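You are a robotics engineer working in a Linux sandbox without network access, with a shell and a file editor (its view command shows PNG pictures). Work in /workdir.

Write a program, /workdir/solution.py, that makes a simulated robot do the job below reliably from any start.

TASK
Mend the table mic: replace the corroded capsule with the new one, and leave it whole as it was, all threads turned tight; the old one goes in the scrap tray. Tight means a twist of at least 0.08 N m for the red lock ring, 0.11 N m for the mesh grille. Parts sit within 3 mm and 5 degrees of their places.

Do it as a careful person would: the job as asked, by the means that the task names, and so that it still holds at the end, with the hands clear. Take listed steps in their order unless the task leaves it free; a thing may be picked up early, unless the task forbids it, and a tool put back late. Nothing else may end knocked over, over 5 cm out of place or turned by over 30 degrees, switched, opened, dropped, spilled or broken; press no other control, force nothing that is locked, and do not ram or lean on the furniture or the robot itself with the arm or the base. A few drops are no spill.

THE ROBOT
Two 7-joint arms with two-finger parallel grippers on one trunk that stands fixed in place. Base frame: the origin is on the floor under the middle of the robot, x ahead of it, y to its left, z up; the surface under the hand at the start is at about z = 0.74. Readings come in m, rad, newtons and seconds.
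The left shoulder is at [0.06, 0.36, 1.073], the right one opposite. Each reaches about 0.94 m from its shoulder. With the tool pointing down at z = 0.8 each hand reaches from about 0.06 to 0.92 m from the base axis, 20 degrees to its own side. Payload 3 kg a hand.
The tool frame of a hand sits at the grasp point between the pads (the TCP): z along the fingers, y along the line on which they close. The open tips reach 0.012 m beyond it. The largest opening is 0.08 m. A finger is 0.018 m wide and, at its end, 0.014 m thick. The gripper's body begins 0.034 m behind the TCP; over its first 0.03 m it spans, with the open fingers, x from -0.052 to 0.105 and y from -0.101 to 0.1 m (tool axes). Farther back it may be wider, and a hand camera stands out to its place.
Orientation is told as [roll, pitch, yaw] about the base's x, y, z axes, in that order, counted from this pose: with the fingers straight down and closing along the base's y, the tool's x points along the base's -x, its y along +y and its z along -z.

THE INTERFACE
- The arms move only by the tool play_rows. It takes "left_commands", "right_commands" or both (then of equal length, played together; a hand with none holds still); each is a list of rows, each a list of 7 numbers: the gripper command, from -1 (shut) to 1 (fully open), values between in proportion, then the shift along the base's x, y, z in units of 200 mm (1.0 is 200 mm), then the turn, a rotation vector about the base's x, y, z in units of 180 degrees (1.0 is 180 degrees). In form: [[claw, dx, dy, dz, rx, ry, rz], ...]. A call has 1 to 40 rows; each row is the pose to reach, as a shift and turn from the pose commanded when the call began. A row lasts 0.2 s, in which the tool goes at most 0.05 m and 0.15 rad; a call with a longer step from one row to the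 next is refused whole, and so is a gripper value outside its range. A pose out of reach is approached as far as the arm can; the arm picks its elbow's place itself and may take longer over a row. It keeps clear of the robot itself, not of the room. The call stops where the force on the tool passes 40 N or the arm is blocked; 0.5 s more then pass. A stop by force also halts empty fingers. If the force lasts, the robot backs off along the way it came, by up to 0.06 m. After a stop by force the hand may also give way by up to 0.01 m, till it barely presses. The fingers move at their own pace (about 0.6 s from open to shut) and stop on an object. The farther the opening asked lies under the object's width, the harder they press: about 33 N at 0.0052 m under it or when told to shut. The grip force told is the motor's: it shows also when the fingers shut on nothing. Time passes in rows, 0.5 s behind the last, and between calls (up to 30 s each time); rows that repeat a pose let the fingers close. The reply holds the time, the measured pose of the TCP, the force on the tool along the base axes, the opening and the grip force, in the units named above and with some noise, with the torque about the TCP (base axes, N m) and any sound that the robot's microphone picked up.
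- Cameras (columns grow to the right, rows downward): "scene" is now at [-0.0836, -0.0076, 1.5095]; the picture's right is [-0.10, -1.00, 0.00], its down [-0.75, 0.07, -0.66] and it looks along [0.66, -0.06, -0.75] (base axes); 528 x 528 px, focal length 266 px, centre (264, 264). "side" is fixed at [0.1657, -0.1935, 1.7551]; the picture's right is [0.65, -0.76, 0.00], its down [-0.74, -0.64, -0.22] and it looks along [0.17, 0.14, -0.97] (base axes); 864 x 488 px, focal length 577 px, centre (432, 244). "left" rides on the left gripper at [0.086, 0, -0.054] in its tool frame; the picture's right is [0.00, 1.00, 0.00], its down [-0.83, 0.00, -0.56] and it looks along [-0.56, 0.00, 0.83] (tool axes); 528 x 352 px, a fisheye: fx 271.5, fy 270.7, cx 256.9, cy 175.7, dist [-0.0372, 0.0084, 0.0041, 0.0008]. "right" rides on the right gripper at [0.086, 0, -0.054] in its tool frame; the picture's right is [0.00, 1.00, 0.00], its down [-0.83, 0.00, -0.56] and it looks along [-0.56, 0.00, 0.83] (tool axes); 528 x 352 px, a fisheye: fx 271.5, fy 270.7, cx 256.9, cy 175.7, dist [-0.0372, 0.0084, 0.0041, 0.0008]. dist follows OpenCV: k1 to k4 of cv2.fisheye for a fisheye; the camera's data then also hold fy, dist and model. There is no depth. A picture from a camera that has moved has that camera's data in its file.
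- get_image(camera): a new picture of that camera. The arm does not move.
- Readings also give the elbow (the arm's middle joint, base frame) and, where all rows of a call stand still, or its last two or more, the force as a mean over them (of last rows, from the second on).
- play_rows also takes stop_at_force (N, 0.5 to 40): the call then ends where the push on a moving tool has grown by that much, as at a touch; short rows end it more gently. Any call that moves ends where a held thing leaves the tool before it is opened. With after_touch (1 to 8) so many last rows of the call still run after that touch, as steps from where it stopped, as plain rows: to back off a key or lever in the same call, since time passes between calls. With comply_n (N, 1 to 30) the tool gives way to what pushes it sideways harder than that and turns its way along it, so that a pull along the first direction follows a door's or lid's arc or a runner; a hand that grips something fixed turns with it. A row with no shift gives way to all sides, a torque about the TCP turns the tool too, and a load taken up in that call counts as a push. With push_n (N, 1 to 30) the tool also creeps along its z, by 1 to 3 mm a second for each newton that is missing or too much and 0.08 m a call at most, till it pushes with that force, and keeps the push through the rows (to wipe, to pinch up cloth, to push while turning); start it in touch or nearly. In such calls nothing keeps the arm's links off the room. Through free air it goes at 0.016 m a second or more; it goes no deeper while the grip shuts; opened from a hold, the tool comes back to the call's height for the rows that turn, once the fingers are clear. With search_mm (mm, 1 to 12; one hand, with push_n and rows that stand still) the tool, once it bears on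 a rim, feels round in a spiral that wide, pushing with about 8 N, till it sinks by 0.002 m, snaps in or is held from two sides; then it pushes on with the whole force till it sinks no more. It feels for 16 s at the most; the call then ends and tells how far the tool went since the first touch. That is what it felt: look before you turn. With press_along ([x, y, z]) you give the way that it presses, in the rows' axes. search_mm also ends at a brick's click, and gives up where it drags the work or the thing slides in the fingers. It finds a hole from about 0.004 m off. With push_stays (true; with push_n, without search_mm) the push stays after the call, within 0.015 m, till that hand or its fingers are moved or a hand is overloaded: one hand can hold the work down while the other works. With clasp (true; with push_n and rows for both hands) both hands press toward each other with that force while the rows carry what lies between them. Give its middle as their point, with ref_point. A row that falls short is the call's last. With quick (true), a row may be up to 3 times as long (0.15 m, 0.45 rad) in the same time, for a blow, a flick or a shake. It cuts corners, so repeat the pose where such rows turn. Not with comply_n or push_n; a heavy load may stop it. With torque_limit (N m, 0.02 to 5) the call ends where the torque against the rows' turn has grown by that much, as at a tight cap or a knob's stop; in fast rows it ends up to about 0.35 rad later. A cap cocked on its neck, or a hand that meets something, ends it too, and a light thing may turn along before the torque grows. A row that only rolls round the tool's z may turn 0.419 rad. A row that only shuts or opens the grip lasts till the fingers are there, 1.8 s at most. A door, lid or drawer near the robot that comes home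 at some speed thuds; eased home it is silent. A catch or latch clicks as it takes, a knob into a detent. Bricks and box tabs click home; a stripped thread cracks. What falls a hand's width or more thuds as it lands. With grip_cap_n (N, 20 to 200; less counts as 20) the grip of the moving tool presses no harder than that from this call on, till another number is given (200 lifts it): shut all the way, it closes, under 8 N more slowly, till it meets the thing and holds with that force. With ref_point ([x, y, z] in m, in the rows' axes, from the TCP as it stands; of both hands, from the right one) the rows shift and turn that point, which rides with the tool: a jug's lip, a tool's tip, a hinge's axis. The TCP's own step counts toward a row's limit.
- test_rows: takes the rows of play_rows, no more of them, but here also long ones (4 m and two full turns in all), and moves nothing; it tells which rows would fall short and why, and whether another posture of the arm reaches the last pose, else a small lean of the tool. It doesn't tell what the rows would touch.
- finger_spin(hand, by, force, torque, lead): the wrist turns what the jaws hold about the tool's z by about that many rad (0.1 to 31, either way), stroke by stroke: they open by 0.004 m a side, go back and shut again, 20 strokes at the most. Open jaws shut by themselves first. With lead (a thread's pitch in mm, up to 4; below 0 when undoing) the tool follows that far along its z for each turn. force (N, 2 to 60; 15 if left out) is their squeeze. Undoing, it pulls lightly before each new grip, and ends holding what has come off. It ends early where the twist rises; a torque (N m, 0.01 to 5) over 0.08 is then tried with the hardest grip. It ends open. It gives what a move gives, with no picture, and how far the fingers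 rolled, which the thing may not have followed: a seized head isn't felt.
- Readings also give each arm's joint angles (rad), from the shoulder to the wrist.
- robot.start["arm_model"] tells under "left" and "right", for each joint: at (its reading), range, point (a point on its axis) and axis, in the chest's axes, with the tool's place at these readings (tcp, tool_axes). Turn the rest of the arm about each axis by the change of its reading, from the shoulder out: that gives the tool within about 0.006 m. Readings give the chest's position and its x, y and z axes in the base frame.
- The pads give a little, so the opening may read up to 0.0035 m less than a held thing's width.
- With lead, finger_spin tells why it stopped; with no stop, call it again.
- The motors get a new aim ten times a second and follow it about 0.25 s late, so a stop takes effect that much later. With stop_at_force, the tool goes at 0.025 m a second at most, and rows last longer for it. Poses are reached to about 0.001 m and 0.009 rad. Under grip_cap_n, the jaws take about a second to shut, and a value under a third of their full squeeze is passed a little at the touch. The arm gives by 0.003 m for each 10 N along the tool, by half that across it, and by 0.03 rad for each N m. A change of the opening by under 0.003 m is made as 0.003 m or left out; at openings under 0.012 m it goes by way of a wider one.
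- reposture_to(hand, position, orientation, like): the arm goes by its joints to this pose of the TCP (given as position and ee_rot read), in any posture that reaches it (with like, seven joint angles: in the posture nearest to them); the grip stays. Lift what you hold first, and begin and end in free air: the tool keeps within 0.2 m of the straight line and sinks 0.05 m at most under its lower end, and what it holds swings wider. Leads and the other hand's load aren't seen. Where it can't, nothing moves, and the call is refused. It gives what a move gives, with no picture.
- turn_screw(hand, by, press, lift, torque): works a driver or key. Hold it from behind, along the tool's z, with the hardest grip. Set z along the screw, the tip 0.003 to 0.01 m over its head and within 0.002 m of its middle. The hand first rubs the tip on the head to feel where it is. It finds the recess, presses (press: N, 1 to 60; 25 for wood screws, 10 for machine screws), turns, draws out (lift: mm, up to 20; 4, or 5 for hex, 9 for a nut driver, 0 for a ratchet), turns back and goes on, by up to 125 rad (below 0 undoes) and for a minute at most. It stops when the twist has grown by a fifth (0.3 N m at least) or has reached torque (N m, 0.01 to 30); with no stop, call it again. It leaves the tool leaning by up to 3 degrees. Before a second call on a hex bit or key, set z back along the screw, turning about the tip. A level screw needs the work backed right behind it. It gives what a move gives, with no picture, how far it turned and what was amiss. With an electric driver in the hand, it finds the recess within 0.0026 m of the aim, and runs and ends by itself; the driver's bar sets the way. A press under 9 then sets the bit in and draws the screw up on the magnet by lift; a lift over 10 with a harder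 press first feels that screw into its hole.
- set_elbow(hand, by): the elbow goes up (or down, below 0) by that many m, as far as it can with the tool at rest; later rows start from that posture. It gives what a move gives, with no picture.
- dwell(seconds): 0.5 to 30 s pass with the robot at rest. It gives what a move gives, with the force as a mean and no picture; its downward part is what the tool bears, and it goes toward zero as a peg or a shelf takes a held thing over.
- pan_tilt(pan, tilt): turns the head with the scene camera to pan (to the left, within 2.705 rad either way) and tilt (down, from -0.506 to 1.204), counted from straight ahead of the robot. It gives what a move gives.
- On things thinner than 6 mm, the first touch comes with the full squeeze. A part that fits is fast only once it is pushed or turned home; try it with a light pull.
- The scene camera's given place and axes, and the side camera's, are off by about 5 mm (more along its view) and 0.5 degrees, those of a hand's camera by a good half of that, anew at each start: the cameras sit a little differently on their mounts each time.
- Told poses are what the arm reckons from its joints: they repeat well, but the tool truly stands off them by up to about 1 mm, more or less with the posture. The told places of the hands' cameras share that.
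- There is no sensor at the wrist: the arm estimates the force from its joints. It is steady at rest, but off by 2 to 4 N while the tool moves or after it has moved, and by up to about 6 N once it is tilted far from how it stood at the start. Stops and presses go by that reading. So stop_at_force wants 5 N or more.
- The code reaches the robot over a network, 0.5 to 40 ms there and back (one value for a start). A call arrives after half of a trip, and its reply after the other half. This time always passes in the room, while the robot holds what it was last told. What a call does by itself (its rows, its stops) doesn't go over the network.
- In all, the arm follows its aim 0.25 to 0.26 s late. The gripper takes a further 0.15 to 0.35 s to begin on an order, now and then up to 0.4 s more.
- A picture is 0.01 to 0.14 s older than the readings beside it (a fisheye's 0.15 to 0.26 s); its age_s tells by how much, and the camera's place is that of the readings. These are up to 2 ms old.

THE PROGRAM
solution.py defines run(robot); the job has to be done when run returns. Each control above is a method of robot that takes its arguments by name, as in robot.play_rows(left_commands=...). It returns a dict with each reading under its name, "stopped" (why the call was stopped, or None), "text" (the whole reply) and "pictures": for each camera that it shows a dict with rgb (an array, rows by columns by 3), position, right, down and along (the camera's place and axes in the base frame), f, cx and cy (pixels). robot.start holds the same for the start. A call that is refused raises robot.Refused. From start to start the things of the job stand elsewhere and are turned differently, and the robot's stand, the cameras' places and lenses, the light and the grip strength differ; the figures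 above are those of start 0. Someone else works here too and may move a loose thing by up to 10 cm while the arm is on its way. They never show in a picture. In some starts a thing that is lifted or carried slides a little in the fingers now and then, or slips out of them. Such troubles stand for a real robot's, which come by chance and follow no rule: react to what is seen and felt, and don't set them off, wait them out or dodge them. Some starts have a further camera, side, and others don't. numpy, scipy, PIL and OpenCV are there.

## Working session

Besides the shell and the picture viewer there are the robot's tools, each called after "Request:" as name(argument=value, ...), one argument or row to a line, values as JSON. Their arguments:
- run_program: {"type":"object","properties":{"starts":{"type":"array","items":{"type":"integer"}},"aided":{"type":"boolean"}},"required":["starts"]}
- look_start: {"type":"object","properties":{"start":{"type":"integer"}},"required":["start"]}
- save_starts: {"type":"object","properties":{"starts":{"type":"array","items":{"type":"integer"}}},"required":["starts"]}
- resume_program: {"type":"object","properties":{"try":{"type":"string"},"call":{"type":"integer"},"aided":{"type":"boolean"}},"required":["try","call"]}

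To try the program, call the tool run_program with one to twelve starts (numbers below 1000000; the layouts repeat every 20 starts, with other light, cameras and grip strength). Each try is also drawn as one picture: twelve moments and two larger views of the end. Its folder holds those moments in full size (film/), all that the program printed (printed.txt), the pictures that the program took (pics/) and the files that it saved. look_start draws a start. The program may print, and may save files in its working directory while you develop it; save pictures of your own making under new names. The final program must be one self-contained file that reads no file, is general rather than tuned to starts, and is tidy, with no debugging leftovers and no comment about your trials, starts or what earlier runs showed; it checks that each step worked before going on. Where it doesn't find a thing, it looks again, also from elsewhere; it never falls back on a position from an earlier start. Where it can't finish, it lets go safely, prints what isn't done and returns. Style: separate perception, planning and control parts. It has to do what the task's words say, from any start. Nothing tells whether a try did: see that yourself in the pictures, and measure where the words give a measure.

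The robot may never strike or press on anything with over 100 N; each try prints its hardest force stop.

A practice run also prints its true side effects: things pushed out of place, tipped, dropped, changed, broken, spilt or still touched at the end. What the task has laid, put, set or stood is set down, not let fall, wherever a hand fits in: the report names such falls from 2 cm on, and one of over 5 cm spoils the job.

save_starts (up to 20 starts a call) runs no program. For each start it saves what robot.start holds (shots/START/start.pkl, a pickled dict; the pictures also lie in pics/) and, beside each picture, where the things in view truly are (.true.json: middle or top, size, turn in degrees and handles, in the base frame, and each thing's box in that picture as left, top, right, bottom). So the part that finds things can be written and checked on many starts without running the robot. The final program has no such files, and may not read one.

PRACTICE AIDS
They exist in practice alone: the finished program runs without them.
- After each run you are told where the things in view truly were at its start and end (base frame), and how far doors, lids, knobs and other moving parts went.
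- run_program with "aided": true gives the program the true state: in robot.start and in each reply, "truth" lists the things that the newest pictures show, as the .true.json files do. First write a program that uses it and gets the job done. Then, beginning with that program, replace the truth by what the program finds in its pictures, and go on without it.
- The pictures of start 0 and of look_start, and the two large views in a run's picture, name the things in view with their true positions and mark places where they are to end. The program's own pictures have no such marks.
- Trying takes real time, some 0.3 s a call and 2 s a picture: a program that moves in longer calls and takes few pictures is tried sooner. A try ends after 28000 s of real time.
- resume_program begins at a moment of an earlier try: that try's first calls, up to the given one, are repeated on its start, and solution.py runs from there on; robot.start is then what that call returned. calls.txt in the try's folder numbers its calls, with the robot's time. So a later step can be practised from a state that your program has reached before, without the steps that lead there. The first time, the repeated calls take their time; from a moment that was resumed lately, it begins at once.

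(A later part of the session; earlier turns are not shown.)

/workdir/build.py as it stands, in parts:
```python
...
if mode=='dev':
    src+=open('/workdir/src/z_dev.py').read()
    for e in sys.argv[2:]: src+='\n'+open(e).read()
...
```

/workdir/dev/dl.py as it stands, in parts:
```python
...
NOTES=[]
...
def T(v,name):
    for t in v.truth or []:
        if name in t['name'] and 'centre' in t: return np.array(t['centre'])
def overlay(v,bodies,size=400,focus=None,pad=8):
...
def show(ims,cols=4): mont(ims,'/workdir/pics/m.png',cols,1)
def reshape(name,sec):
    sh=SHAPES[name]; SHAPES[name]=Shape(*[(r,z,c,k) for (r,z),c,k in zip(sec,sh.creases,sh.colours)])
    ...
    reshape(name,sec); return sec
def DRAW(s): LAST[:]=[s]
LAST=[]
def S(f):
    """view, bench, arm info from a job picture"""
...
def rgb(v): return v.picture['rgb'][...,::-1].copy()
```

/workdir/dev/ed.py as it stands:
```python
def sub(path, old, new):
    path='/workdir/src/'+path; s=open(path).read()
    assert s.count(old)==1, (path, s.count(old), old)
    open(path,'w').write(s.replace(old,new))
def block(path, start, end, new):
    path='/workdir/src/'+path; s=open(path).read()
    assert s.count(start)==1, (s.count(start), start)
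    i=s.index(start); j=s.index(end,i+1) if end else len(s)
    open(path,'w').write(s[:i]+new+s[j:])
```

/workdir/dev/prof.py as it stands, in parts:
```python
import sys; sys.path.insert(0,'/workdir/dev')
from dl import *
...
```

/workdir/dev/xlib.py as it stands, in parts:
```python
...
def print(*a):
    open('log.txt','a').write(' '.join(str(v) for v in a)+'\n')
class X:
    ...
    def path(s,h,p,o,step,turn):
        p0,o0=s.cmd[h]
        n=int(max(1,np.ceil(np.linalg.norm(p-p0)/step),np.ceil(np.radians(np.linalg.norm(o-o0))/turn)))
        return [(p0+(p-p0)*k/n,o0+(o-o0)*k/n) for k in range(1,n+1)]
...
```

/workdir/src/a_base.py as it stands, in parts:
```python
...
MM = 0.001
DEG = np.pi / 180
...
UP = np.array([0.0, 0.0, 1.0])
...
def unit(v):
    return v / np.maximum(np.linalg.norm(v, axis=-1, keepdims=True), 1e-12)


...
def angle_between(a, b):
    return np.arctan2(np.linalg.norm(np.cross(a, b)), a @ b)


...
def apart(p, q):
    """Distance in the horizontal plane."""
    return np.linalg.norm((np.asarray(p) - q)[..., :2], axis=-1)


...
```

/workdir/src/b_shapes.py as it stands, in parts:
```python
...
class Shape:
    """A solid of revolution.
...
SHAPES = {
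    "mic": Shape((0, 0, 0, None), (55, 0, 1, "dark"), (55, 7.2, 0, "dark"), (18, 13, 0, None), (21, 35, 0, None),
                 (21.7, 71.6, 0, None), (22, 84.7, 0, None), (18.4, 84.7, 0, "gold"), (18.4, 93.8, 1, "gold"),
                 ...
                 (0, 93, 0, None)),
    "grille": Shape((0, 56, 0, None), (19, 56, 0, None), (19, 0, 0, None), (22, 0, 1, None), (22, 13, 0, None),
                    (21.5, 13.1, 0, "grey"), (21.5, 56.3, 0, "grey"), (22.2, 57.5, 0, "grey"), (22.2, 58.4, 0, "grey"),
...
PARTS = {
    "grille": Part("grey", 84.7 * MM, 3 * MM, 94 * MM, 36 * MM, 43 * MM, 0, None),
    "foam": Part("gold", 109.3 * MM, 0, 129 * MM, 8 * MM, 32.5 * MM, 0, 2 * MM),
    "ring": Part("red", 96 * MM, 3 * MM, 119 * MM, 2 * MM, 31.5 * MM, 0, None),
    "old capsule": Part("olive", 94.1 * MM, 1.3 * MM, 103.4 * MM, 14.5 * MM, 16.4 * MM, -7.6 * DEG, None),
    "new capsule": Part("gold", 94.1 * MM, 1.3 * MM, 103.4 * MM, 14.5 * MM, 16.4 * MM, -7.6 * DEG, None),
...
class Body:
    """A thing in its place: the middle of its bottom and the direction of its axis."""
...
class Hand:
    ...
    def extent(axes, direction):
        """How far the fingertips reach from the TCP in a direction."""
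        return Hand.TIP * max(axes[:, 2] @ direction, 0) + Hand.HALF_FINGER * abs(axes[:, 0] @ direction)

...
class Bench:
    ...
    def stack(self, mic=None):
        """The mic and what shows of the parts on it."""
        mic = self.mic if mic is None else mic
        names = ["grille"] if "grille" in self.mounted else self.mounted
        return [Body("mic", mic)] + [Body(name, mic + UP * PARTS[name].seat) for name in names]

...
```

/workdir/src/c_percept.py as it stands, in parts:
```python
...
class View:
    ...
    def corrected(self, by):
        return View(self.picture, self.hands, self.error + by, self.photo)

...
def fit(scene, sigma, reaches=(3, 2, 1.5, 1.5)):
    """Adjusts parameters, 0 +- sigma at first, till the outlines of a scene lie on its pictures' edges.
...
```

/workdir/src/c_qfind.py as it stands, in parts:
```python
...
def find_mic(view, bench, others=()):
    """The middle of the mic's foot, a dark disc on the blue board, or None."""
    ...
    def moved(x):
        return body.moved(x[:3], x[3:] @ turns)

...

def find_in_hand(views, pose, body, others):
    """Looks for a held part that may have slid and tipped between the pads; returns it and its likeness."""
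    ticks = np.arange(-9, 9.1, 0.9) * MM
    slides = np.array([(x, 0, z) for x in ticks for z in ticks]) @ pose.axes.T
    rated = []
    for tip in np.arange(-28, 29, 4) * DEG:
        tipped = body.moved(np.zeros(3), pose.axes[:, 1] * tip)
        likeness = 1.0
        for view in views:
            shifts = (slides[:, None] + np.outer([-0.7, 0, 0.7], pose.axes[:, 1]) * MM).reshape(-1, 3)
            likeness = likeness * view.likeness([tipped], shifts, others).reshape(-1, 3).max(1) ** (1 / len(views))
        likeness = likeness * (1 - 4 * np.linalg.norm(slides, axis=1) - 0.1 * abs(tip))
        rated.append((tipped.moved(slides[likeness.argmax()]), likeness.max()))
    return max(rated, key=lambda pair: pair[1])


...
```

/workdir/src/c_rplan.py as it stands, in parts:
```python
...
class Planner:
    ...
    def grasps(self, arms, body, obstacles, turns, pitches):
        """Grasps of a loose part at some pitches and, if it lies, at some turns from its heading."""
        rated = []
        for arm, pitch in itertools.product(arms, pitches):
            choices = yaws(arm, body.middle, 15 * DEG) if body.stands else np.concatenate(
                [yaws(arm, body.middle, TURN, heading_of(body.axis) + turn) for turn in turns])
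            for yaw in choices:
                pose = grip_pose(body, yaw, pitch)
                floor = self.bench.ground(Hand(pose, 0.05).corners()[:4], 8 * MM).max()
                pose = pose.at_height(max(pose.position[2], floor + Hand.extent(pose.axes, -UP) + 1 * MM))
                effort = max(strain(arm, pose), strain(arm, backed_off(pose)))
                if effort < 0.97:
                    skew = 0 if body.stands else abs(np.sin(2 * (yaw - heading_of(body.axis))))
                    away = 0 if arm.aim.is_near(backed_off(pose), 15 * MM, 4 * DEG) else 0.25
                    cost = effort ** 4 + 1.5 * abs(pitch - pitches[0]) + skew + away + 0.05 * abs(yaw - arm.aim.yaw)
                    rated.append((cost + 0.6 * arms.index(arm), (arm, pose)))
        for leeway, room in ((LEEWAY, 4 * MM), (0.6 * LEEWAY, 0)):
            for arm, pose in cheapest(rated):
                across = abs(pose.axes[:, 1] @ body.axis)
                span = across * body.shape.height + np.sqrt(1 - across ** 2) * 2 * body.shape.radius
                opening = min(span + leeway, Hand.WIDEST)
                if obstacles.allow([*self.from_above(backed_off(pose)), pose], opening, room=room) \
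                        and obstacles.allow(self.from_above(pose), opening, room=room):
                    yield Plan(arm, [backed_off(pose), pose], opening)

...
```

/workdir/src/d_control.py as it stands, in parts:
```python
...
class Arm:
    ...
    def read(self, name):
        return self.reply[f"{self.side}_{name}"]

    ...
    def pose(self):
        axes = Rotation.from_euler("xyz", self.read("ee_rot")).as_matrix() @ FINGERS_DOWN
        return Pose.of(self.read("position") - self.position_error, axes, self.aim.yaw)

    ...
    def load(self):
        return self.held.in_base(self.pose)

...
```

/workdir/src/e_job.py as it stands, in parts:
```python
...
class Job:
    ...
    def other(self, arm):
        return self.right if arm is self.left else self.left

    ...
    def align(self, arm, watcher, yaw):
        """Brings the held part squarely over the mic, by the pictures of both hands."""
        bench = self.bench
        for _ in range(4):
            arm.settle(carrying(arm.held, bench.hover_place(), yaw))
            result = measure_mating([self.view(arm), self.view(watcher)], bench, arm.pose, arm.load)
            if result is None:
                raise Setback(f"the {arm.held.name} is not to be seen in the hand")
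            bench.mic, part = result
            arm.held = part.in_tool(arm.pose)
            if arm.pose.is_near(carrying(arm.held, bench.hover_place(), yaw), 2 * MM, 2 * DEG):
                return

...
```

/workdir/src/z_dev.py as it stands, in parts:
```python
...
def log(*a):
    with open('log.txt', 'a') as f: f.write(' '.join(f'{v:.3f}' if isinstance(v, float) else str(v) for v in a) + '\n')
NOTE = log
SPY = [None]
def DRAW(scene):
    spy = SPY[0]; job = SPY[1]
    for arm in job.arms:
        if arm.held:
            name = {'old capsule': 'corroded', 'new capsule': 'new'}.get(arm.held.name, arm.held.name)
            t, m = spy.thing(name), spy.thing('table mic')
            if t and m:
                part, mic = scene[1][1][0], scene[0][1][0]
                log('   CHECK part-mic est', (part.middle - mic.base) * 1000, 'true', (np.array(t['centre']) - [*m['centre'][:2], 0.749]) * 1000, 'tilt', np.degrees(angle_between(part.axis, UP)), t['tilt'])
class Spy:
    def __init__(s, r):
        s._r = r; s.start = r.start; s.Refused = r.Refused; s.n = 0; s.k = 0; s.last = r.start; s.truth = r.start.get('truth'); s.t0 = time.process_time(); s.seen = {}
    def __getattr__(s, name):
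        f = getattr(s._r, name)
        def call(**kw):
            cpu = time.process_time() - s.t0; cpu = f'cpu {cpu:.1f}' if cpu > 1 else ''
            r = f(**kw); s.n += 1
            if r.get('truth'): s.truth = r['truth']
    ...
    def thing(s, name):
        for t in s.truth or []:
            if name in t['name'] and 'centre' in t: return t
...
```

View /workdir/pics/m.png

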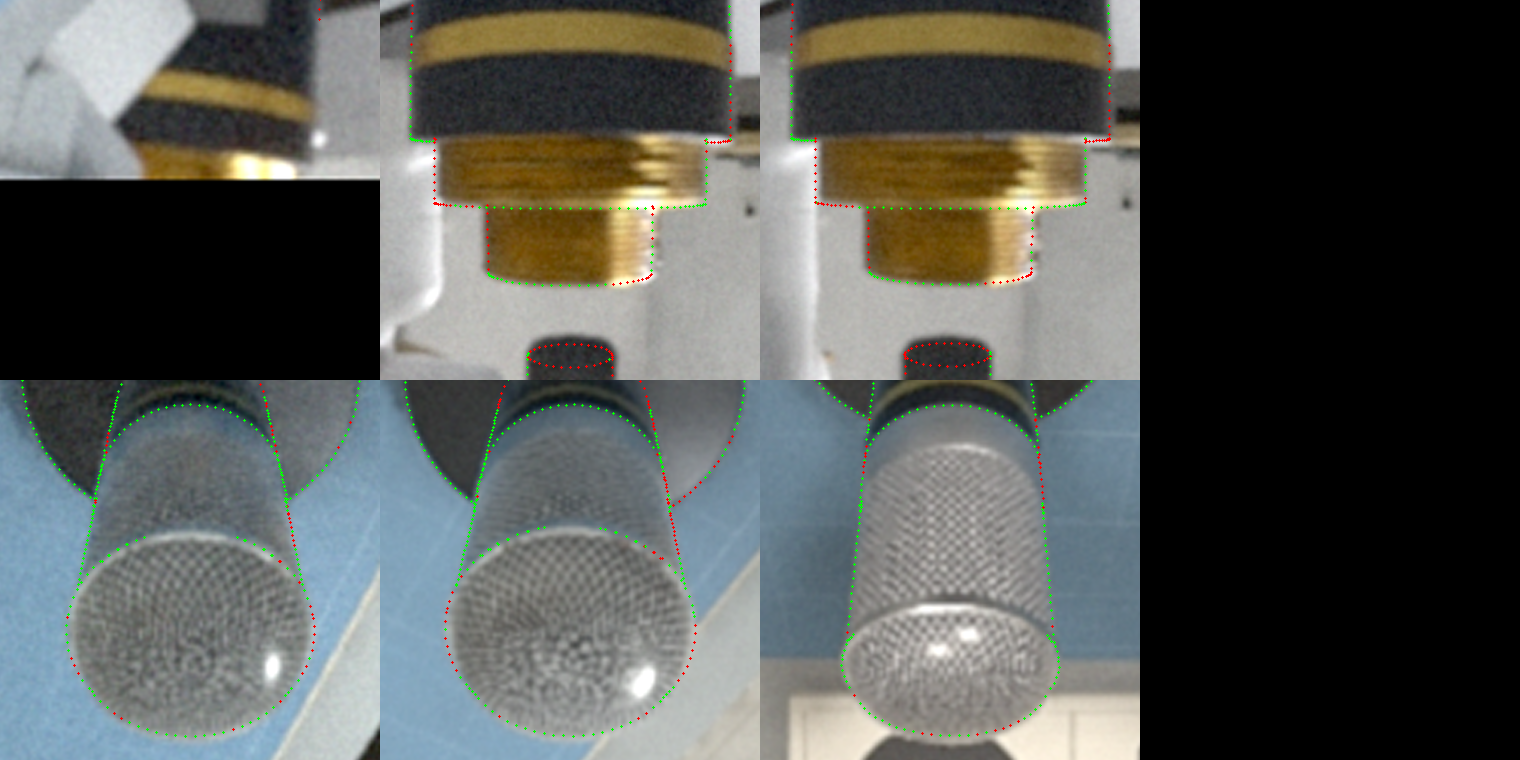

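```bash
cd /workdir && cat > /tmp/e.py <<'EOF'
import sys; sys.path.insert(0,'/workdir/dev')
from ed import *
block('b_shapes.py','    "mic": Shape(','    "grille": Shape(','''    "mic": Shape((0, 0, 0, None), (55, 0, 1, "dark"), (55, 7.5, 0, "dark"), (19.2, 13, 0, None), (21.9, 35, 0, None),
                 (21.9, 71.7, 1, "gold"), (21.9, 76.1, 1, None), (21.9, 84.8, 1, None), (18.5, 84.8, 0, "gold"),
                 (18.5, 93.7, 1, "gold"), (11.5, 93.7, 0, "gold"), (11.5, 103.5, 1, "gold"), (7.5, 103.5, 1, None),
                 (7.5, 93, 0, None), (0, 93, 0, None)),
''')
block('c_qfind.py','def find_in_hand(',None,'''def find_in_hand(own, other, pinch, body, stack):
    """Looks for a held part that may have slid and tipped between the pads.

    Returns it as the holding hand's view and the other view each place it, and its likeness.
    """
    ticks = np.arange(-15, 16) * 0.8 * MM
    slides = ticks[:, None, None] * unit(np.cross(pinch, UP)) + ticks[:, None] * UP
    shifts = (slides[..., None, :] + np.outer([-0.7, 0, 0.7], pinch) * MM).reshape(-1, 3)
    rated = []
    for tip in np.arange(-28, 29, 4) * DEG:
        tipped = body.moved(np.zeros(3), pinch * tip)
        near, far = (view.likeness([tipped], shifts, stack).reshape(len(ticks), -1, 3).max(2) for view in (own, other))
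        likeness = np.sqrt(cv2.dilate(near, np.ones((7, 5))) * far)
        likeness *= 1 - 6 * np.linalg.norm(slides, axis=-1) - 0.2 * abs(tip)
        best = slides.reshape(-1, 3)[likeness.argmax()]
        near *= (np.abs(slides - best)[..., 2] < 2 * MM) & (apart(slides, best) < 3 * MM)
        rated.append((tipped.moved(slides.reshape(-1, 3)[near.argmax()]), tipped.moved(best), likeness.max()))
    return max(rated, key=lambda entry: entry[2])


def sight_mating(view, bench, mic, body, pinch, leeway):
    """Fits the mic and a held part to one view; returns the part's offset from the mic, its axis and the edge share."""
    frame = np.array([pinch, np.cross(UP, pinch), UP])

    def scene(x):
        part = body.moved(x[6:9] @ frame, x[9:] @ frame[:2])
        return [(view.corrected(np.r_[0, 0, 0, x[:3]]), [*bench.stack(mic + x[3:6]), part], ())]

    sigma = [0.15 * DEG] * 3 + [1.5 * MM] * 3 + [leeway * MM, 2 * MM, 2 * MM, 2 * DEG, leeway * DEG]
    x, share = fit(scene, sigma, (2.5, 2, 1.5, 1.5))
    DRAW(scene(x))
    bodies = scene(x)[0][1]
    return bodies[-1].base - bodies[0].base, bodies[-1].axis, share


def measure_mating(own, other, bench, pose, body):
    """Places a held part and the mic against each other, by the holding hand's view and another.

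    A picture tells little of depth, so each view is trusted only across its line of sight.
    Returns the mic's place and the part, or None.
    """
    mics = [find_mic(view, bench, [body]) for view in (own, other)]
    if mics[0] is None or mics[1] is None:
        return None
    across = np.array([unit(np.cross(UP, body.base - view.eye)) for view in (own, other)])
    shift = across[0] * ((mics[0] - mics[1]) @ across[0]) + UP * (bench.mic - mics[1])[2]
    other, mics[1] = other.corrected(np.r_[shift @ other.axes, 0, 0, 0]), mics[1] + shift
    pinch, leeway = pose.axes[:, 1], 0.01 if PARTS[body.name].squash else 1
    *parts, likeness = find_in_hand(own, other, pinch, body, bench.stack(mics[1]))
    offsets, axes, shares = map(np.array, zip(*[sight_mating(view, bench, mic, part, pinch, leeway)
                                                for view, mic, part in zip((own, other), mics, parts)]))
    NOTE("mating", likeness, shares, offsets.ravel() * 1000, (mics[0] - mics[1]) * 1000)
    if likeness < 0.15 or shares.mean() < 0.4:
        return None
    offset, axis = (np.r_[np.linalg.solve(across[:, :2], (across * seen).sum(1)), seen[1, 2]] for seen in (offsets, axes))
    return mics[1], Body(body.name, mics[1] + offset, axis)


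''')
sub('e_job.py','''measure_mating([self.view(arm), self.view(watcher)], bench, arm.pose, arm.load)''','''measure_mating(self.view(arm), self.view(watcher), bench, arm.pose, arm.load)''')
sub('e_job.py','''            bench.mic, part = result
''','''            bench.mic, part = result
            NOTE(CHECK(bench.mic, part))
''')
block('z_dev.py','def DRAW(scene):','class Spy:','''def DRAW(scene): pass
def CHECK(mic, part):
    spy = SPY[0]
    t, m = spy.thing({'old capsule': 'corroded', 'new capsule': 'new'}.get(part.name, part.name)), spy.thing('table mic')
    true = ((np.array(t['centre']) - [*m['centre'][:2], 0.749]) * 1000, t['tilt']) if t and m else ''
    return f"   CHECK part-mic est {(part.middle - mic) * 1000} tilt {np.degrees(angle_between(part.axis, UP)):.1f} true {true}"
''')
sub('c_rplan.py','Hand.extent(pose.axes, -UP) + 1 * MM','Hand.extent(pose.axes, -UP) + 1.8 * MM')
EOF
python3 /tmp/e.py; sed -i 's/^def DRAW(s): LAST\[:\]=\[s\]/def DRAW(s): LAST.append(s)/' dev/dl.py
cat > dev/mate.py <<'EOF'
import sys; sys.path.insert(0,'/workdir/dev')
from dl import *
import time
def mate(run,k):
    v,B=S('%s/x%03d'%(run,k)); w,_=S('%s/x%03d'%(run,k+1))
    del NOTES[:]; del LAST[:]
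    res=measure_mating(v,w,B,v.hands[0].pose,v.load)
    return v,w,B,res
def pairs(run):
    L=open(f'/workdir/runs/{run}/log.txt').read().split('\n'); P=[(int(l[1:].split()[0]),int(l.split()[2][1:])) for l in L if ' pic x' in l and l.startswith('#')]
    return [k for (n,k),(m,_) in zip(P,P[1:]) if m==n+1]
def one(a):
    run,k=a
    v,B=S('%s/x%03d'%(run,k))
    if not v.load: return None
    t0=time.process_time(); v,w,B,res=mate(run,k); dt=time.process_time()-t0
    name={'new capsule':'new capsule'}.get(v.load.name,v.load.name)
    t=T(w,name); t=T(v,name) if t is None else t; m=T(w,'table mic')
    mi=' '.join(f'{n[1]:.2f}/{n[2]:.2f}' for n in NOTES if n[0]=='mic'); ma=[n for n in NOTES if n[0]=='mating']
    s=f'{run[4:]} {k} {v.load.name[:7]:7} mic {mi} '+(f'L {ma[0][1]:.2f} sh {ma[0][2]} dm {ma[0][4].round(1)}' if ma else '')
    if res and t is not None and m is not None:
        tl=[x['tilt'] for x in w.truth+v.truth if name in x['name']][0]
        s+=f' err {((res[1].middle-res[0]-(t-np.r_[m[:2],0.749]))*1000).round(1)} tilt {np.degrees(angle_between(res[1].axis,UP)):.1f}/{tl}'
    elif not res: s+=' NONE'
    return s+f' {dt:.1f}s'
if __name__=='__main__':
    if len(sys.argv)==3 and sys.argv[2].isdigit():
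        run,k=sys.argv[1],int(sys.argv[2])
        v,w,B,res=mate(run,k)
        for n in NOTES: print(n)
        sc=[s[0] for s in LAST] if LAST else [(v,B.stack()+[v.load],()),(w,B.stack()+[v.load],())]
        ims=[]
        for view,bodies,_ in sc: ims+=[np.hstack([overlay(view,bodies,420,focus=bodies[-1],pad=40),cv2.resize(rgb(view),(630,420))])]
        show(ims,1)
    else:
        from multiprocessing import Pool
        jobs=[(os.path.basename(d),k) for p in sys.argv[1:] for d in sorted(glob.glob('/workdir/runs/'+p+'*')) for k in pairs(os.path.basename(d))]
        with Pool(4) as p:
            for s in p.map(one,jobs):
                if s: print(s)
EOF
nproc; OMP_NUM_THREADS=1 python3 dev/mate.py 020_
```

```text
2
start120 34 new cap mic 0.46/0.70 0.51/0.69 L 0.39 sh [0.72 0.69] dm [-0.4  0.4  0.3] err [ 0.4 -0.3  0.1] tilt 3.0/1 1.6s
start120 40 ring    mic 0.53/0.75 0.45/0.70 L 0.60 sh [0.76 0.7 ] dm [ 0.5  0.  -0.1] err [-0.   0.3  0.2] tilt 0.3/1 1.2s
start120 46 foam    mic 0.50/0.79 0.46/0.67 L 0.69 sh [0.79 0.67] dm [ 0.1  0.  -0.2] err [-0.4  0.9 -0.5] tilt 3.5/1 1.1s
start120 48 foam    mic 0.48/0.76 0.46/0.69 L 0.72 sh [0.73 0.69] dm [ 0.2  0.  -0.1] err [-0.3  1.5  0.3] tilt 1.0/3 1.2s
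start120 53 grille  mic 0.54/0.74 0.53/0.74 L 0.48 sh [0.73 0.73] dm [ 0.4  0.  -0.3] err [0.5 0.3 1.4] tilt 0.4/0 1.8s
start121 34 new cap mic 0.48/0.69 0.50/0.68 L 0.48 sh [0.69 0.71] dm [-0.7  1.2  0.1] err [-0.3  0.   0.2] tilt 0.6/0 1.7s
start121 36 new cap mic 0.46/0.69 0.50/0.68 L 0.48 sh [0.69 0.68] dm [-0.6  1.1  0.4] err [-0.5 -0.2  0.2] tilt 0.3/0 1.6s
start121 42 ring    mic 0.55/0.79 0.48/0.78 L 0.56 sh [0.82 0.78] dm [ 0.1 -0.  -0.4] err [-0.7 -0.3  1.3] tilt 0.0/0 1.2s
start123 31 new cap mic 0.23/0.35 0.49/0.69  NONE 0.3s
start123 33 new cap mic 0.33/0.44 0.49/0.67  NONE 0.3s
start123 39 new cap mic 0.41/0.73 0.53/0.66 L 0.46 sh [0.74 0.67] dm [-0.5  0.5 -0.2] err [ 0.7 -0.7  0.7] tilt 0.6/1 1.6s
start123 46 ring    mic 0.50/0.79 0.43/0.73 L 0.57 sh [0.81 0.73] dm [ 0.8 -0.2 -0.2] err [ 0.2 -0.1  0.4] tilt 0.1/0 1.2s
start123 57 foam    mic 0.46/0.81 0.48/0.73 L 0.73 sh [0.78 0.76] dm [ 0.5 -0.1 -0.2] err [0.9 0.7 0.7] tilt 0.1/1 1.2s
start123 62 grille  mic 0.58/0.74 0.54/0.81 L 0.52 sh [0.83 0.81] dm [ 0.8 -0.  -0.1] err [1.1 0.6 0.8] tilt 0.3/0 1.7s
start126 34 new cap mic 0.44/0.57 0.52/0.66 L 0.49 sh [0.61 0.7 ] dm [-0.6  1.9  0.7] err [-0.3  0.5  0.7] tilt 0.9/0 1.5s
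start126 36 new cap mic 0.31/0.33 0.52/0.64  NONE 0.3s
start126 42 ring    mic 0.54/0.76 0.47/0.71 L 0.54 sh [0.77 0.72] dm [ 0.8  0.  -0.1] err [-0.3  0.1 -0.2] tilt 0.2/0 1.1s
start126 50 grille  mic 0.55/0.76 0.55/0.82 L 0.50 sh [0.76 0.77] dm [ 0.9  0.  -0. ] err [0.9 1.  0.4] tilt 0.6/0 1.7s
start129 34 new cap mic 0.26/0.57 0.53/0.67 L 0.47 sh [0.69 0.7 ] dm [-0.4  0.7  1.2] err [-0.   0.3  0.5] tilt 0.4/1 1.6s
start129 40 ring    mic 0.54/0.77 0.48/0.76 L 0.57 sh [0.79 0.79] dm [-0.1 -0.  -0.2] err [-0.   0.7  0.7] tilt 0.6/0 1.2s
start129 46 foam    mic 0.50/0.76 0.51/0.76 L 0.70 sh [0.76 0.78] dm [-0.4 -0.  -0.2] err [-0.5 -0.3 -0.8] tilt 0.1/0 1.1s
start129 48 foam    mic 0.48/0.78 0.51/0.75 L 0.70 sh [0.77 0.78] dm [-0.  -0.  -0.1] err [-0.4  0.4 -0.3] tilt 1.4/3 1.1s
start129 50 foam    mic 0.50/0.74 0.51/0.76 L 0.69 sh [0.73 0.78] dm [-0.4 -0.  -0.4] err [-0.5  0.4 -0. ] tilt 0.2/0 1.1s
start129 56 grille  mic 0.57/0.80 0.57/0.83 L 0.47 sh [0.81 0.76] dm [-0.2 -0.  -0.2] err [-0.1 -0.  -1. ] tilt 0.8/0 1.7s
start135 31 new cap mic 0.41/0.66 0.44/0.65 L 0.44 sh [0.68 0.69] dm [-0.1  0.2  0.2] err [0.  0.4 0.4] tilt 0.5/1 1.4s
start135 33 new cap mic 0.43/0.66 0.45/0.66 L 0.41 sh [0.67 0.68] dm [-0.1  0.3  0.2] err [-0.6 -0.1  0.4] tilt 0.8/1 1.3s
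start135 35 new cap mic 0.43/0.63 0.44/0.66 L 0.42 sh [0.65 0.67] dm [-0.2  0.4  0. ] err [-0.4 -0.1  1. ] tilt 0.5/1 1.5s
start135 37 new cap mic 0.44/0.65 0.45/0.65 L 0.44 sh [0.66 0.68] dm [-0.2  0.3  0.3] err [0.2 0.1 1. ] tilt 0.6/1 1.4s
start135 39 new cap mic 0.43/0.65 0.45/0.67 L 0.42 sh [0.66 0.67] dm [-0.3  0.5  0.1] err [-0.5  0.4  0.4] tilt 0.7/0 1.4s
start135 45 new cap mic 0.42/0.64 0.44/0.63 L 0.41 sh [0.67 0.65] dm [-0.2  0.3  0.1] err [-0.7 -0.1  0. ] tilt 0.3/0 1.4s
start135 47 new cap mic 0.43/0.69 0.44/0.65 L 0.39 sh [0.7  0.68] dm [-0.2  0.3  0.1] err [-0.3  0.3  0.7] tilt 0.9/1 1.5s
start135 49 new cap mic 0.41/0.64 0.44/0.65 L 0.41 sh [0.66 0.67] dm [-0.3  0.6  0.3] err [0.1 0.1 0.3] tilt 3.1/1 1.4s
start135 51 new cap mic 0.43/0.65 0.45/0.64 L 0.42 sh [0.67 0.67] dm [-0.1  0.1  0.2] err [-0.8  0.6  0.2] tilt 0.2/1 1.5s
start135 58 ring    mic 0.53/0.74 0.44/0.70 L 0.59 sh [0.78 0.73] dm [ 0.4 -0.  -0.1] err [0.1 0.1 1.3] tilt 0.4/1 1.1s
start135 64 foam    mic 0.50/0.77 0.45/0.73 L 0.69 sh [0.75 0.73] dm [ 0.1 -0.  -0.2] err [ 0.1 -0.5  1.2] tilt 0.5/0 1.1s
start135 69 grille  mic 0.55/0.75 0.54/0.76 L 0.54 sh [0.77 0.76] dm [ 0.1 -0.  -0.2] err [-0.1 -1.1  1.3] tilt 0.4/0 1.6s
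```

```bash
cd /workdir; ls; wc -l src/*; cat build.py; cat src/a_base.py src/b_shapes.py
```

```text
build.py
dev
pics
runs
shots
solution.py
src
src_bak1
start0
  119 src/a_base.py
  326 src/b_shapes.py
  177 src/c_percept.py
  238 src/c_qfind.py
  247 src/c_rplan.py
   22 src/collect1.py
  179 src/d_control.py
  483 src/e_job.py
   90 src/z_dev.py
 1881 total
#!/usr/bin/env python3
"""build.py [dev|final] [extra.py]"""
import sys,os,re
mode=sys.argv[1]
files=sorted(f for f in os.listdir('/workdir/src') if f[1]=='_' and f[0]<'y' and f.endswith('.py'))
src=''.join(open('/workdir/src/'+f).read() for f in files)
if mode=='dev':
    src+=open('/workdir/src/z_dev.py').read()
    for e in sys.argv[2:]: src+='\n'+open(e).read()
else:
    src=''.join(l for l in src.splitlines(True) if not l.lstrip().startswith(('NOTE(','DRAW(')))
    for i,l in enumerate(src.splitlines()):
        if len(l)>120: print('long line',i+1,len(l),l[:60])
compile(src,'solution.py','exec')
open('/workdir/solution.py','w').write(src); print(mode,len(src.splitlines()),'lines')
"""Mend the table mic: swap its corroded capsule for the new one and close it up again."""
import itertools
import re
from collections import namedtuple

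import cv2
import numpy as np
from scipy.spatial.transform import Rotation

# ======================================================================================
# Geometry
# ======================================================================================

MM = 0.001
DEG = np.pi / 180
TURN = 2 * np.pi
UP = np.array([0.0, 0.0, 1.0])
FINGERS_DOWN = np.diag([-1.0, 1.0, -1.0])


class Setback(Exception):
    """A step did not work out; it may be tried again."""


class NoWay(Setback):
    """None of the plans for a step is within reach."""


def unit(v):
    return v / np.maximum(np.linalg.norm(v, axis=-1, keepdims=True), 1e-12)


def rotation(vector):
    return Rotation.from_rotvec(vector).as_matrix()


def level(heading):
    return np.array([np.cos(heading), np.sin(heading), 0.0])


def heading_of(v):
    return np.arctan2(v[1], v[0])


def angle_between(a, b):
    return np.arctan2(np.linalg.norm(np.cross(a, b)), a @ b)


def swing(a, b):
    """The shortest rotation that takes direction a to direction b."""
    return rotation(unit(np.cross(a, b)) * angle_between(a, b))


def apart(p, q):
    """Distance in the horizontal plane."""
    return np.linalg.norm((np.asarray(p) - q)[..., :2], axis=-1)


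class Pose:
    """A hand's pose: the TCP, an unwrapped yaw, and a lean in the yawed frame.

    The hand camera faces the way of the yaw; a positive pitch lifts the camera's side.
    """

    def __init__(self, position, yaw, pitch=0.0, roll=0.0):
        self.position = np.array(position, float)
        self.angles = np.array([yaw, pitch, roll], float)
        self.yaw = yaw
        self.axes = rotation(UP * yaw) @ rotation([roll, pitch, 0.0]) @ FINGERS_DOWN

    @staticmethod
    def of(position, axes, near_yaw):
        turned = axes @ FINGERS_DOWN
        _, _, z, w = Rotation.from_matrix(turned).as_quat()
        yaw = 2 * np.arctan2(z, w)
        yaw += TURN * np.round((near_yaw - yaw) / TURN)
        roll, pitch, _ = Rotation.from_matrix(rotation(-UP * yaw) @ turned).as_rotvec()
        return Pose(position, yaw, pitch, roll)

    def shifted(self, by):
        return Pose(self.position + by, *self.angles)

    def at_height(self, z):
        return self.shifted(UP * (z - self.position[2]))

    def yawed(self, yaw):
        return Pose(self.position, yaw, *self.angles[1:])

    def toward(self, other, share):
        return Pose(self.position + share * (other.position - self.position),
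                    *(self.angles + share * (other.angles - self.angles)))

    def is_near(self, other, distance, angle):
        return (np.linalg.norm(other.position - self.position) < distance
                and np.abs(other.angles - self.angles).max() < angle)

    def to_base(self, points):
        return self.position + points @ self.axes.T

    def to_tool(self, points):
        return (points - self.position) @ self.axes


def between(poses, step, turn):
    """Poses that lead from the first through the others, no farther apart than a step and a turn."""
    path = []
    for start, end in zip(poses, poses[1:]):
        count = int(np.ceil(max(np.linalg.norm(end.position - start.position) / step,
                                np.linalg.norm(end.angles - start.angles) / turn, 1e-6)))
        path += [start.toward(end, (i + 1) / count) for i in range(count)]
    return path


def carrying(held, base, yaw):
    """The pose in which a part, given in the tool frame, stands upright with its bottom at base."""
    roll, pitch, _ = Rotation.from_matrix(swing(FINGERS_DOWN @ held.axis, UP)).as_rotvec()
    return Pose(base - Pose(base, yaw, pitch, roll).axes @ held.base, yaw, pitch, roll)


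# ======================================================================================
# The things and the hand
# ======================================================================================

class Shape:
    """A solid of revolution.

    Its section runs from the axis out along the bottom, up, and back to the axis. Each
    corner is (radius, height, whether it shows as an edge, colour from there on), in mm.
    """

    CELL = 0.1 * MM

    def __init__(self, *corners):
        self.section = np.array([c[:2] for c in corners]) * MM
        self.creases = [c[2] for c in corners]
        self.colours = [c[3] for c in corners]
        self.radius, self.height = self.section.max(0)
        run = np.diff(self.section, axis=0)
        self.lengths = np.linalg.norm(run, axis=1)
        self.normals = unit(run[:, ::-1] * [1, -1])
        cells = np.round(self.section / self.CELL).astype(np.int32) + [0, 1]
        filled = cv2.fillPoly(np.zeros(cells.max(0)[::-1] + 2, np.uint8), [cells], 1)
        self.filled = cv2.erode(filled, np.ones((5, 5))) > 0
        circles = [a + (b - a) * share for a, b, length in zip(self.section, self.section[1:], self.lengths)
                   for share in np.arange(0, 1, 9 * MM / length)]
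        self.cloud = np.array([r * level(angle) + UP * h for r, h in circles
                               for angle in np.arange(0, TURN, TURN / max(8, min(24, int(r / MM))))])

    def holds(self, radius, height):
        row = np.clip(np.round(height / self.CELL).astype(int) + 1, 0, self.filled.shape[0] - 1)
        return self.filled[row, np.minimum(np.round(radius / self.CELL).astype(int), self.filled.shape[1] - 1)]


def capsule_shape(colour):
    return Shape((0, 0, 0, "dark"), (6.1, 0, 1, "dark"), (6.1, 9.3, 0, colour), (11.3, 9.3, 1, colour),
                 (11.3, 12.5, 1, colour), (8.3, 12.5, 0, colour), (8.3, 35, 1, None), (0, 35, 0, None))


SHAPES = {
    "mic": Shape((0, 0, 0, None), (55, 0, 1, "dark"), (55, 7.5, 0, "dark"), (19.2, 13, 0, None), (21.9, 35, 0, None),
                 (21.9, 71.7, 1, "gold"), (21.9, 76.1, 1, None), (21.9, 84.8, 1, None), (18.5, 84.8, 0, "gold"),
                 (18.5, 93.7, 1, "gold"), (11.5, 93.7, 0, "gold"), (11.5, 103.5, 1, "gold"), (7.5, 103.5, 1, None),
                 (7.5, 93, 0, None), (0, 93, 0, None)),
    "grille": Shape((0, 56, 0, None), (19, 56, 0, None), (19, 0, 0, None), (22, 0, 1, None), (22, 13, 0, None),
                    (21.5, 13.1, 0, "grey"), (21.5, 56.3, 0, "grey"), (22.2, 57.5, 0, "grey"), (22.2, 58.4, 0, "grey"),
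                    (19, 62.6, 0, "grey"), (14, 65.8, 0, "grey"), (7, 67.9, 0, "grey"), (0, 68.5, 0, None)),
    "foam": Shape((0, 21, 0, None), (9, 21, 0, None), (9, 0, 1, "gold"), (16.5, 0, 1, "gold"),
                  (16.5, 25.6, 0, "gold"), (13.1, 30.2, 0, "gold"), (0, 30.2, 0, None)),
    "ring": Shape((8.7, 10, 0, None), (12, 10, 0, None), (12, 0, 1, "red"), (16.3, 0, 1, "red"),
                  (16.3, 13.3, 1, "red"), (8.7, 13.3, 1, None), (8.7, 10, 0, None)),
    "new capsule": capsule_shape("gold"),
    "old capsule": capsule_shape("olive"),
    "nest": Shape((7, 0, 0, None), (16.5, 0, 1, "wood"), (16.5, 10, 1, "wood"), (7, 10, 1, None), (7, 0, 0, None)),
}

Part = namedtuple("Part", [
    "colour",  # what it is looked for by
    "seat",  # the height of its bottom over the mic's foot when it is home
    "play",  # how much higher it rests before it is screwed or pressed home
    "entry",  # the height of its bottom at which the close fit begins
    "free",  # the fingers stay above this height of it
    "width",  # where it is held
    "slope",  # of its axis when it lies on its side
    "squash",  # for a soft part, how far it is squeezed; the fingers shut all the way on the others
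])
PARTS = {
    "grille": Part("grey", 84.7 * MM, 3 * MM, 94 * MM, 36 * MM, 43 * MM, 0, None),
    "foam": Part("gold", 109.3 * MM, 0, 129 * MM, 8 * MM, 32.5 * MM, 0, 2 * MM),
    "ring": Part("red", 96 * MM, 3 * MM, 119 * MM, 2 * MM, 31.5 * MM, 0, None),
    "old capsule": Part("olive", 94.1 * MM, 1.3 * MM, 103.4 * MM, 14.5 * MM, 16.4 * MM, -7.6 * DEG, None),
    "new capsule": Part("gold", 94.1 * MM, 1.3 * MM, 103.4 * MM, 14.5 * MM, 16.4 * MM, -7.6 * DEG, None),
}
THREADED, THREAD_TURNS, THREAD_PITCH = ("grille", "ring"), 3, 1 * MM
ASSEMBLY = ["new capsule", "ring", "foam", "grille"]


class Body:
    """A thing in its place: the middle of its bottom and the direction of its axis."""

    def __init__(self, name, base, axis=UP):
        self.name, self.shape = name, SHAPES[name]
        self.base, self.axis = np.array(base, float), unit(np.array(axis, float))

    @property
    def middle(self):
        return self.point(self.shape.height / 2)

    @property
    def stands(self):
        return abs(self.axis[2]) > 0.5

    @property
    def lowest(self):
        radius, height = self.shape.section.T
        return self.base[2] + (height * self.axis[2] - radius * np.hypot(*self.axis[:2])).min()

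    def point(self, height):
        return self.base + self.axis * height

    def moved(self, shift, turn=(0, 0, 0)):
        axis = rotation(turn) @ self.axis
        return Body(self.name, self.middle + shift - axis * self.shape.height / 2, axis)

    def in_tool(self, pose):
        return Body(self.name, pose.to_tool(self.base), self.axis @ pose.axes)

    def in_base(self, pose):
        return Body(self.name, pose.to_base(self.base), pose.axes @ self.axis)

    def cloud(self):
        return self.base + self.shape.cloud @ swing(UP, self.axis + 1e-9).T

    def distance(self, points):
        """From the points to the cylinder that encloses this body."""
        radius, height = self.polar(points)
        half = self.shape.height / 2
        return np.hypot(np.maximum(radius - self.shape.radius, 0), np.maximum(np.abs(height - half) - half, 0))

    def polar(self, points):
        offset = points - self.base
        height = offset @ self.axis
        return np.sqrt(np.maximum((offset * offset).sum(-1) - height ** 2, 0)), height

    def hides(self, points, eye):
        """Which of the points lie behind this body, seen from the eye."""
        rays = unit(eye - points)
        span = np.hypot(self.shape.radius, self.shape.height / 2)
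        nearest = ((self.middle - points) * rays).sum(1)
        hidden = np.linalg.norm(points + rays * nearest[:, None] - self.middle, axis=1) < span
        hidden &= nearest > -span
        steps = np.maximum(nearest[hidden] - span, 1.5 * MM)[:, None] + np.arange(0, 2 * span, 1.2 * MM)
        march = points[hidden, None] + rays[hidden, None] * steps[..., None]
        hidden[hidden] = self.shape.holds(*self.polar(march)).any(1)
        return hidden

    def _frame(self, eye):
        offset = eye - self.base
        front = unit(offset - self.axis * (offset @ self.axis) + 1e-9 * np.array([1.0, 2.0, 3.0]))
        return front, np.cross(self.axis, front), offset @ front, offset @ self.axis

    def outline(self, eye, spacing):
        """Points and tangents on the creases and the silhouette, seen from the eye."""
        shape, (front, side, eye_out, eye_up) = self.shape, self._frame(eye)
        points, tangents = [], []

        def facing(segment, angle):
            (r, h), (nr, nh) = shape.section[segment], shape.normals[segment]
            return nr * (eye_out * np.cos(angle) - r) + nh * (eye_up - h) > 0

        for i, ((r, h), (nr, nh)) in enumerate(zip(shape.section, shape.normals)):
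            if i and r:
                angle = np.linspace(0, TURN, int(max(12, TURN * r / spacing)), endpoint=False)
                before, after = facing(i - 1, angle), facing(i, angle)
                angle = angle[before | after if shape.creases[i] else before != after][:, None]
                points.append(self.point(h) + r * (np.cos(angle) * front + np.sin(angle) * side))
                tangents.append(np.cos(angle) * side - np.sin(angle) * front)
            cosine = (r - nh * (eye_up - h) / nr) / eye_out if nr > 0.1 else 2
            count = int(shape.lengths[i] / spacing + 0.5)
            if abs(cosine) < 1 and count:
                run = shape.section[i + 1] - shape.section[i]
                along = shape.section[i] + run * (np.arange(count)[:, None] + 0.5) / count
                for sine in np.sqrt(1 - cosine ** 2) * np.array([1, -1]):
                    frame = np.array([cosine * front + sine * side, self.axis])
                    points.append(self.base + along @ frame)
                    tangents.append(np.tile(unit(run @ frame), (count, 1)))
        return np.vstack(points), np.vstack(tangents)

    def skin(self, eye, spacing):
        """Points on the coloured faces that are turned to the eye, and their colours."""
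        shape, (front, side, _, _) = self.shape, self._frame(eye)
        points, colours = [], []
        for i, colour in enumerate(shape.colours[:-1]):
            count = int(shape.lengths[i] / spacing + 0.7) if colour else 0
            for share in (np.arange(count) + 0.5) / max(count, 1):
                r, h = shape.section[i] + share * (shape.section[i + 1] - shape.section[i])
                angle = np.linspace(0, TURN, int(TURN * r / spacing) + 1, endpoint=False)[:, None]
                out = np.cos(angle) * front + np.sin(angle) * side
                ring = self.point(h) + r * out
                normal = shape.normals[i, 0] * out + shape.normals[i, 1] * self.axis
                points.append(ring[(unit(eye - ring) * normal).sum(1) > 0.3])
                colours += [colour] * len(points[-1])
        return np.vstack(points), np.array(colours)


class Hand:
    """A gripper in its place, as boxes in the tool frame."""

    CAMERA = np.array([86.0, 0.0, -54.0]) * MM
    GAZE = unit(np.array([-0.56, 0.0, 0.83]))
    TIP, HALF_FINGER, WIDEST = 12 * MM, 9 * MM, 80 * MM
    BODY = np.array([[(-52, -101, -66), (105, 101, -34)], [(-56, -56, -280), (56, 56, -66)]]) * MM
    CORNERS = np.array(list(itertools.product((0, 1), repeat=3)))

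    def __init__(self, pose, opening):
        self.pose, self.opening = pose, opening

    def fingers(self):
        half = self.opening / 2 / MM
        boxes = [[(-9, half, -12), (9, half + 14, 12)], [(-9, half + 4, -36), (9, half + 26, -8)]]
        return np.array(boxes + [np.sort(np.array(box) * [1, -1, 1], axis=0) for box in boxes]) * MM

    def boxes(self):
        return np.concatenate([self.fingers(), self.BODY])

    def corners(self):
        """The corners of each box, in the base frame."""
        boxes = self.boxes()
        return self.pose.to_base(boxes[:, :1] + self.CORNERS * (boxes[:, 1:] - boxes[:, :1]))

    def cloud(self):
        points = []
        for low, high in self.boxes():
            ticks = [np.linspace(a, b, int((b - a) / 0.025) + 2) for a, b in zip(low, high)]
            points.append(np.stack(np.meshgrid(*ticks), -1).reshape(-1, 3))
        return self.pose.to_base(np.vstack(points))

    def distances(self, points):
        """From each box to the nearest of the points."""
        local, boxes = self.pose.to_tool(points), self.boxes()
        gaps = np.maximum(np.maximum(boxes[:, :1] - local, local - boxes[:, 1:]), 0)
        return np.sqrt((gaps * gaps).sum(-1).min(-1))

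    @staticmethod
    def extent(axes, direction):
        """How far the fingertips reach from the TCP in a direction."""
        return Hand.TIP * max(axes[:, 2] @ direction, 0) + Hand.HALF_FINGER * abs(axes[:, 0] @ direction)

    @staticmethod
    def looking_at(target, distance, yaw, pitch):
        """The pose in which the camera has the target in the middle of its picture."""
        return Pose(target - Pose(target, yaw, pitch).axes @ (Hand.CAMERA + Hand.GAZE * distance), yaw, pitch)

    def hides(self, points, eye):
        """Which of the points lie behind the fingers or the palm, seen from the eye."""
        start, end = self.pose.to_tool(points), self.pose.to_tool(eye)
        run = end - start + 1e-12
        hidden = np.zeros(len(points), bool)
        palm = np.array([(-38, -104, -130), (40, 104, -33)]) * MM
        for low, high in [*self.fingers(), palm]:
            a, b = (low - 1.5 * MM - start) / run, (high + 1.5 * MM - start) / run
            enter, leave = np.minimum(a, b).max(1), np.maximum(a, b).min(1)
            hidden |= (enter < leave) & (leave > 0) & (enter < 1)
        return hidden


class Slab:
    """A level rectangle: its middle, the heading of its short sides, and its half sizes."""

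    def __init__(self, centre, heading, half):
        self.centre, self.heading, self.half = np.array(centre, float), heading, np.array(half)
        self.axes = rotation(UP * heading)[:, :2]

    def local(self, points):
        return (points - self.centre) @ self.axes

    def margin(self, points):
        """How far inside the edge points are; negative outside."""
        return (self.half - np.abs(self.local(points))).min(-1)

    def grid(self, step, margin):
        x, y = (np.linspace(-h, h, int(2 * h / step) + 1) for h in self.half - margin)
        return self.centre + np.array(list(itertools.product(x, y))) @ self.axes.T


class Bench:
    """What is known of the table top."""

    BOARD_THICKNESS = 9 * MM
    TRAY_HALF, TRAY_RIM, TRAY_FLOOR = np.array([40, 50]) * MM, 22 * MM, 4 * MM

    def __init__(self, board):
        self.board, self.tray, self.mic = board, None, None
        self.mounted = ["old capsule", "ring", "foam", "grille"]
        self.loose = {}

    def ground(self, points, doubt=0.0):
        """The height of what things at these points rest on; within the doubt, the higher one."""
        height = self.board.centre[2] - self.BOARD_THICKNESS * (self.board.margin(points) < -doubt)
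        if self.tray:
            height = height + self.TRAY_FLOOR * (self.tray.margin(points) > -doubt)
        return height

    def before_leaflet(self, points):
        """How far points are in front of the slanted leaflet that stands behind the board."""
        height = points[..., 2] - self.board.centre[2]
        ahead = self.board.half[0] + 0.035 + 0.5 * height - self.board.local(points)[..., 0]
        return np.maximum(0.9 * ahead, height - 0.27)

    def is_in_tray(self, name):
        return name in self.loose and self.tray.margin(self.loose[name].middle) > 8 * MM

    def takes(self, name):
        """Whether the next place on the mic is this part's."""
        if not self.mounted:
            return name.endswith("capsule")
        return [name] == ASSEMBLY[len(self.mounted):][:1]

    def seated(self, name, raised=0.0):
        return Body(name, self.mic + UP * (PARTS[name].seat + raised))

    def stack(self, mic=None):
        """The mic and what shows of the parts on it."""
        mic = self.mic if mic is None else mic
        names = ["grille"] if "grille" in self.mounted else self.mounted
        return [Body("mic", mic)] + [Body(name, mic + UP * PARTS[name].seat) for name in names]

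    def top(self):
        """The height of the mic with what is on it."""
        return max(body.point(body.shape.height)[2] for body in self.stack(self.board.centre))

    def hover_place(self):
        """Where the bottom of a part waits over the mic."""
        return np.r_[self.mic[:2], self.top() + 12 * MM]

    def tray_cloud(self):
        points = self.tray.grid(3 * MM, 0) if self.tray else np.zeros((0, 3))
        if self.tray:
            points = points[self.tray.margin(points) < 7 * MM][::2]
            points[:, 2] = self.board.centre[2] + self.TRAY_RIM
        return points

    def bodies(self, but=None):
        return ([] if self.mic is None else self.stack()) + [b for b in self.loose.values() if b.name != but]
```

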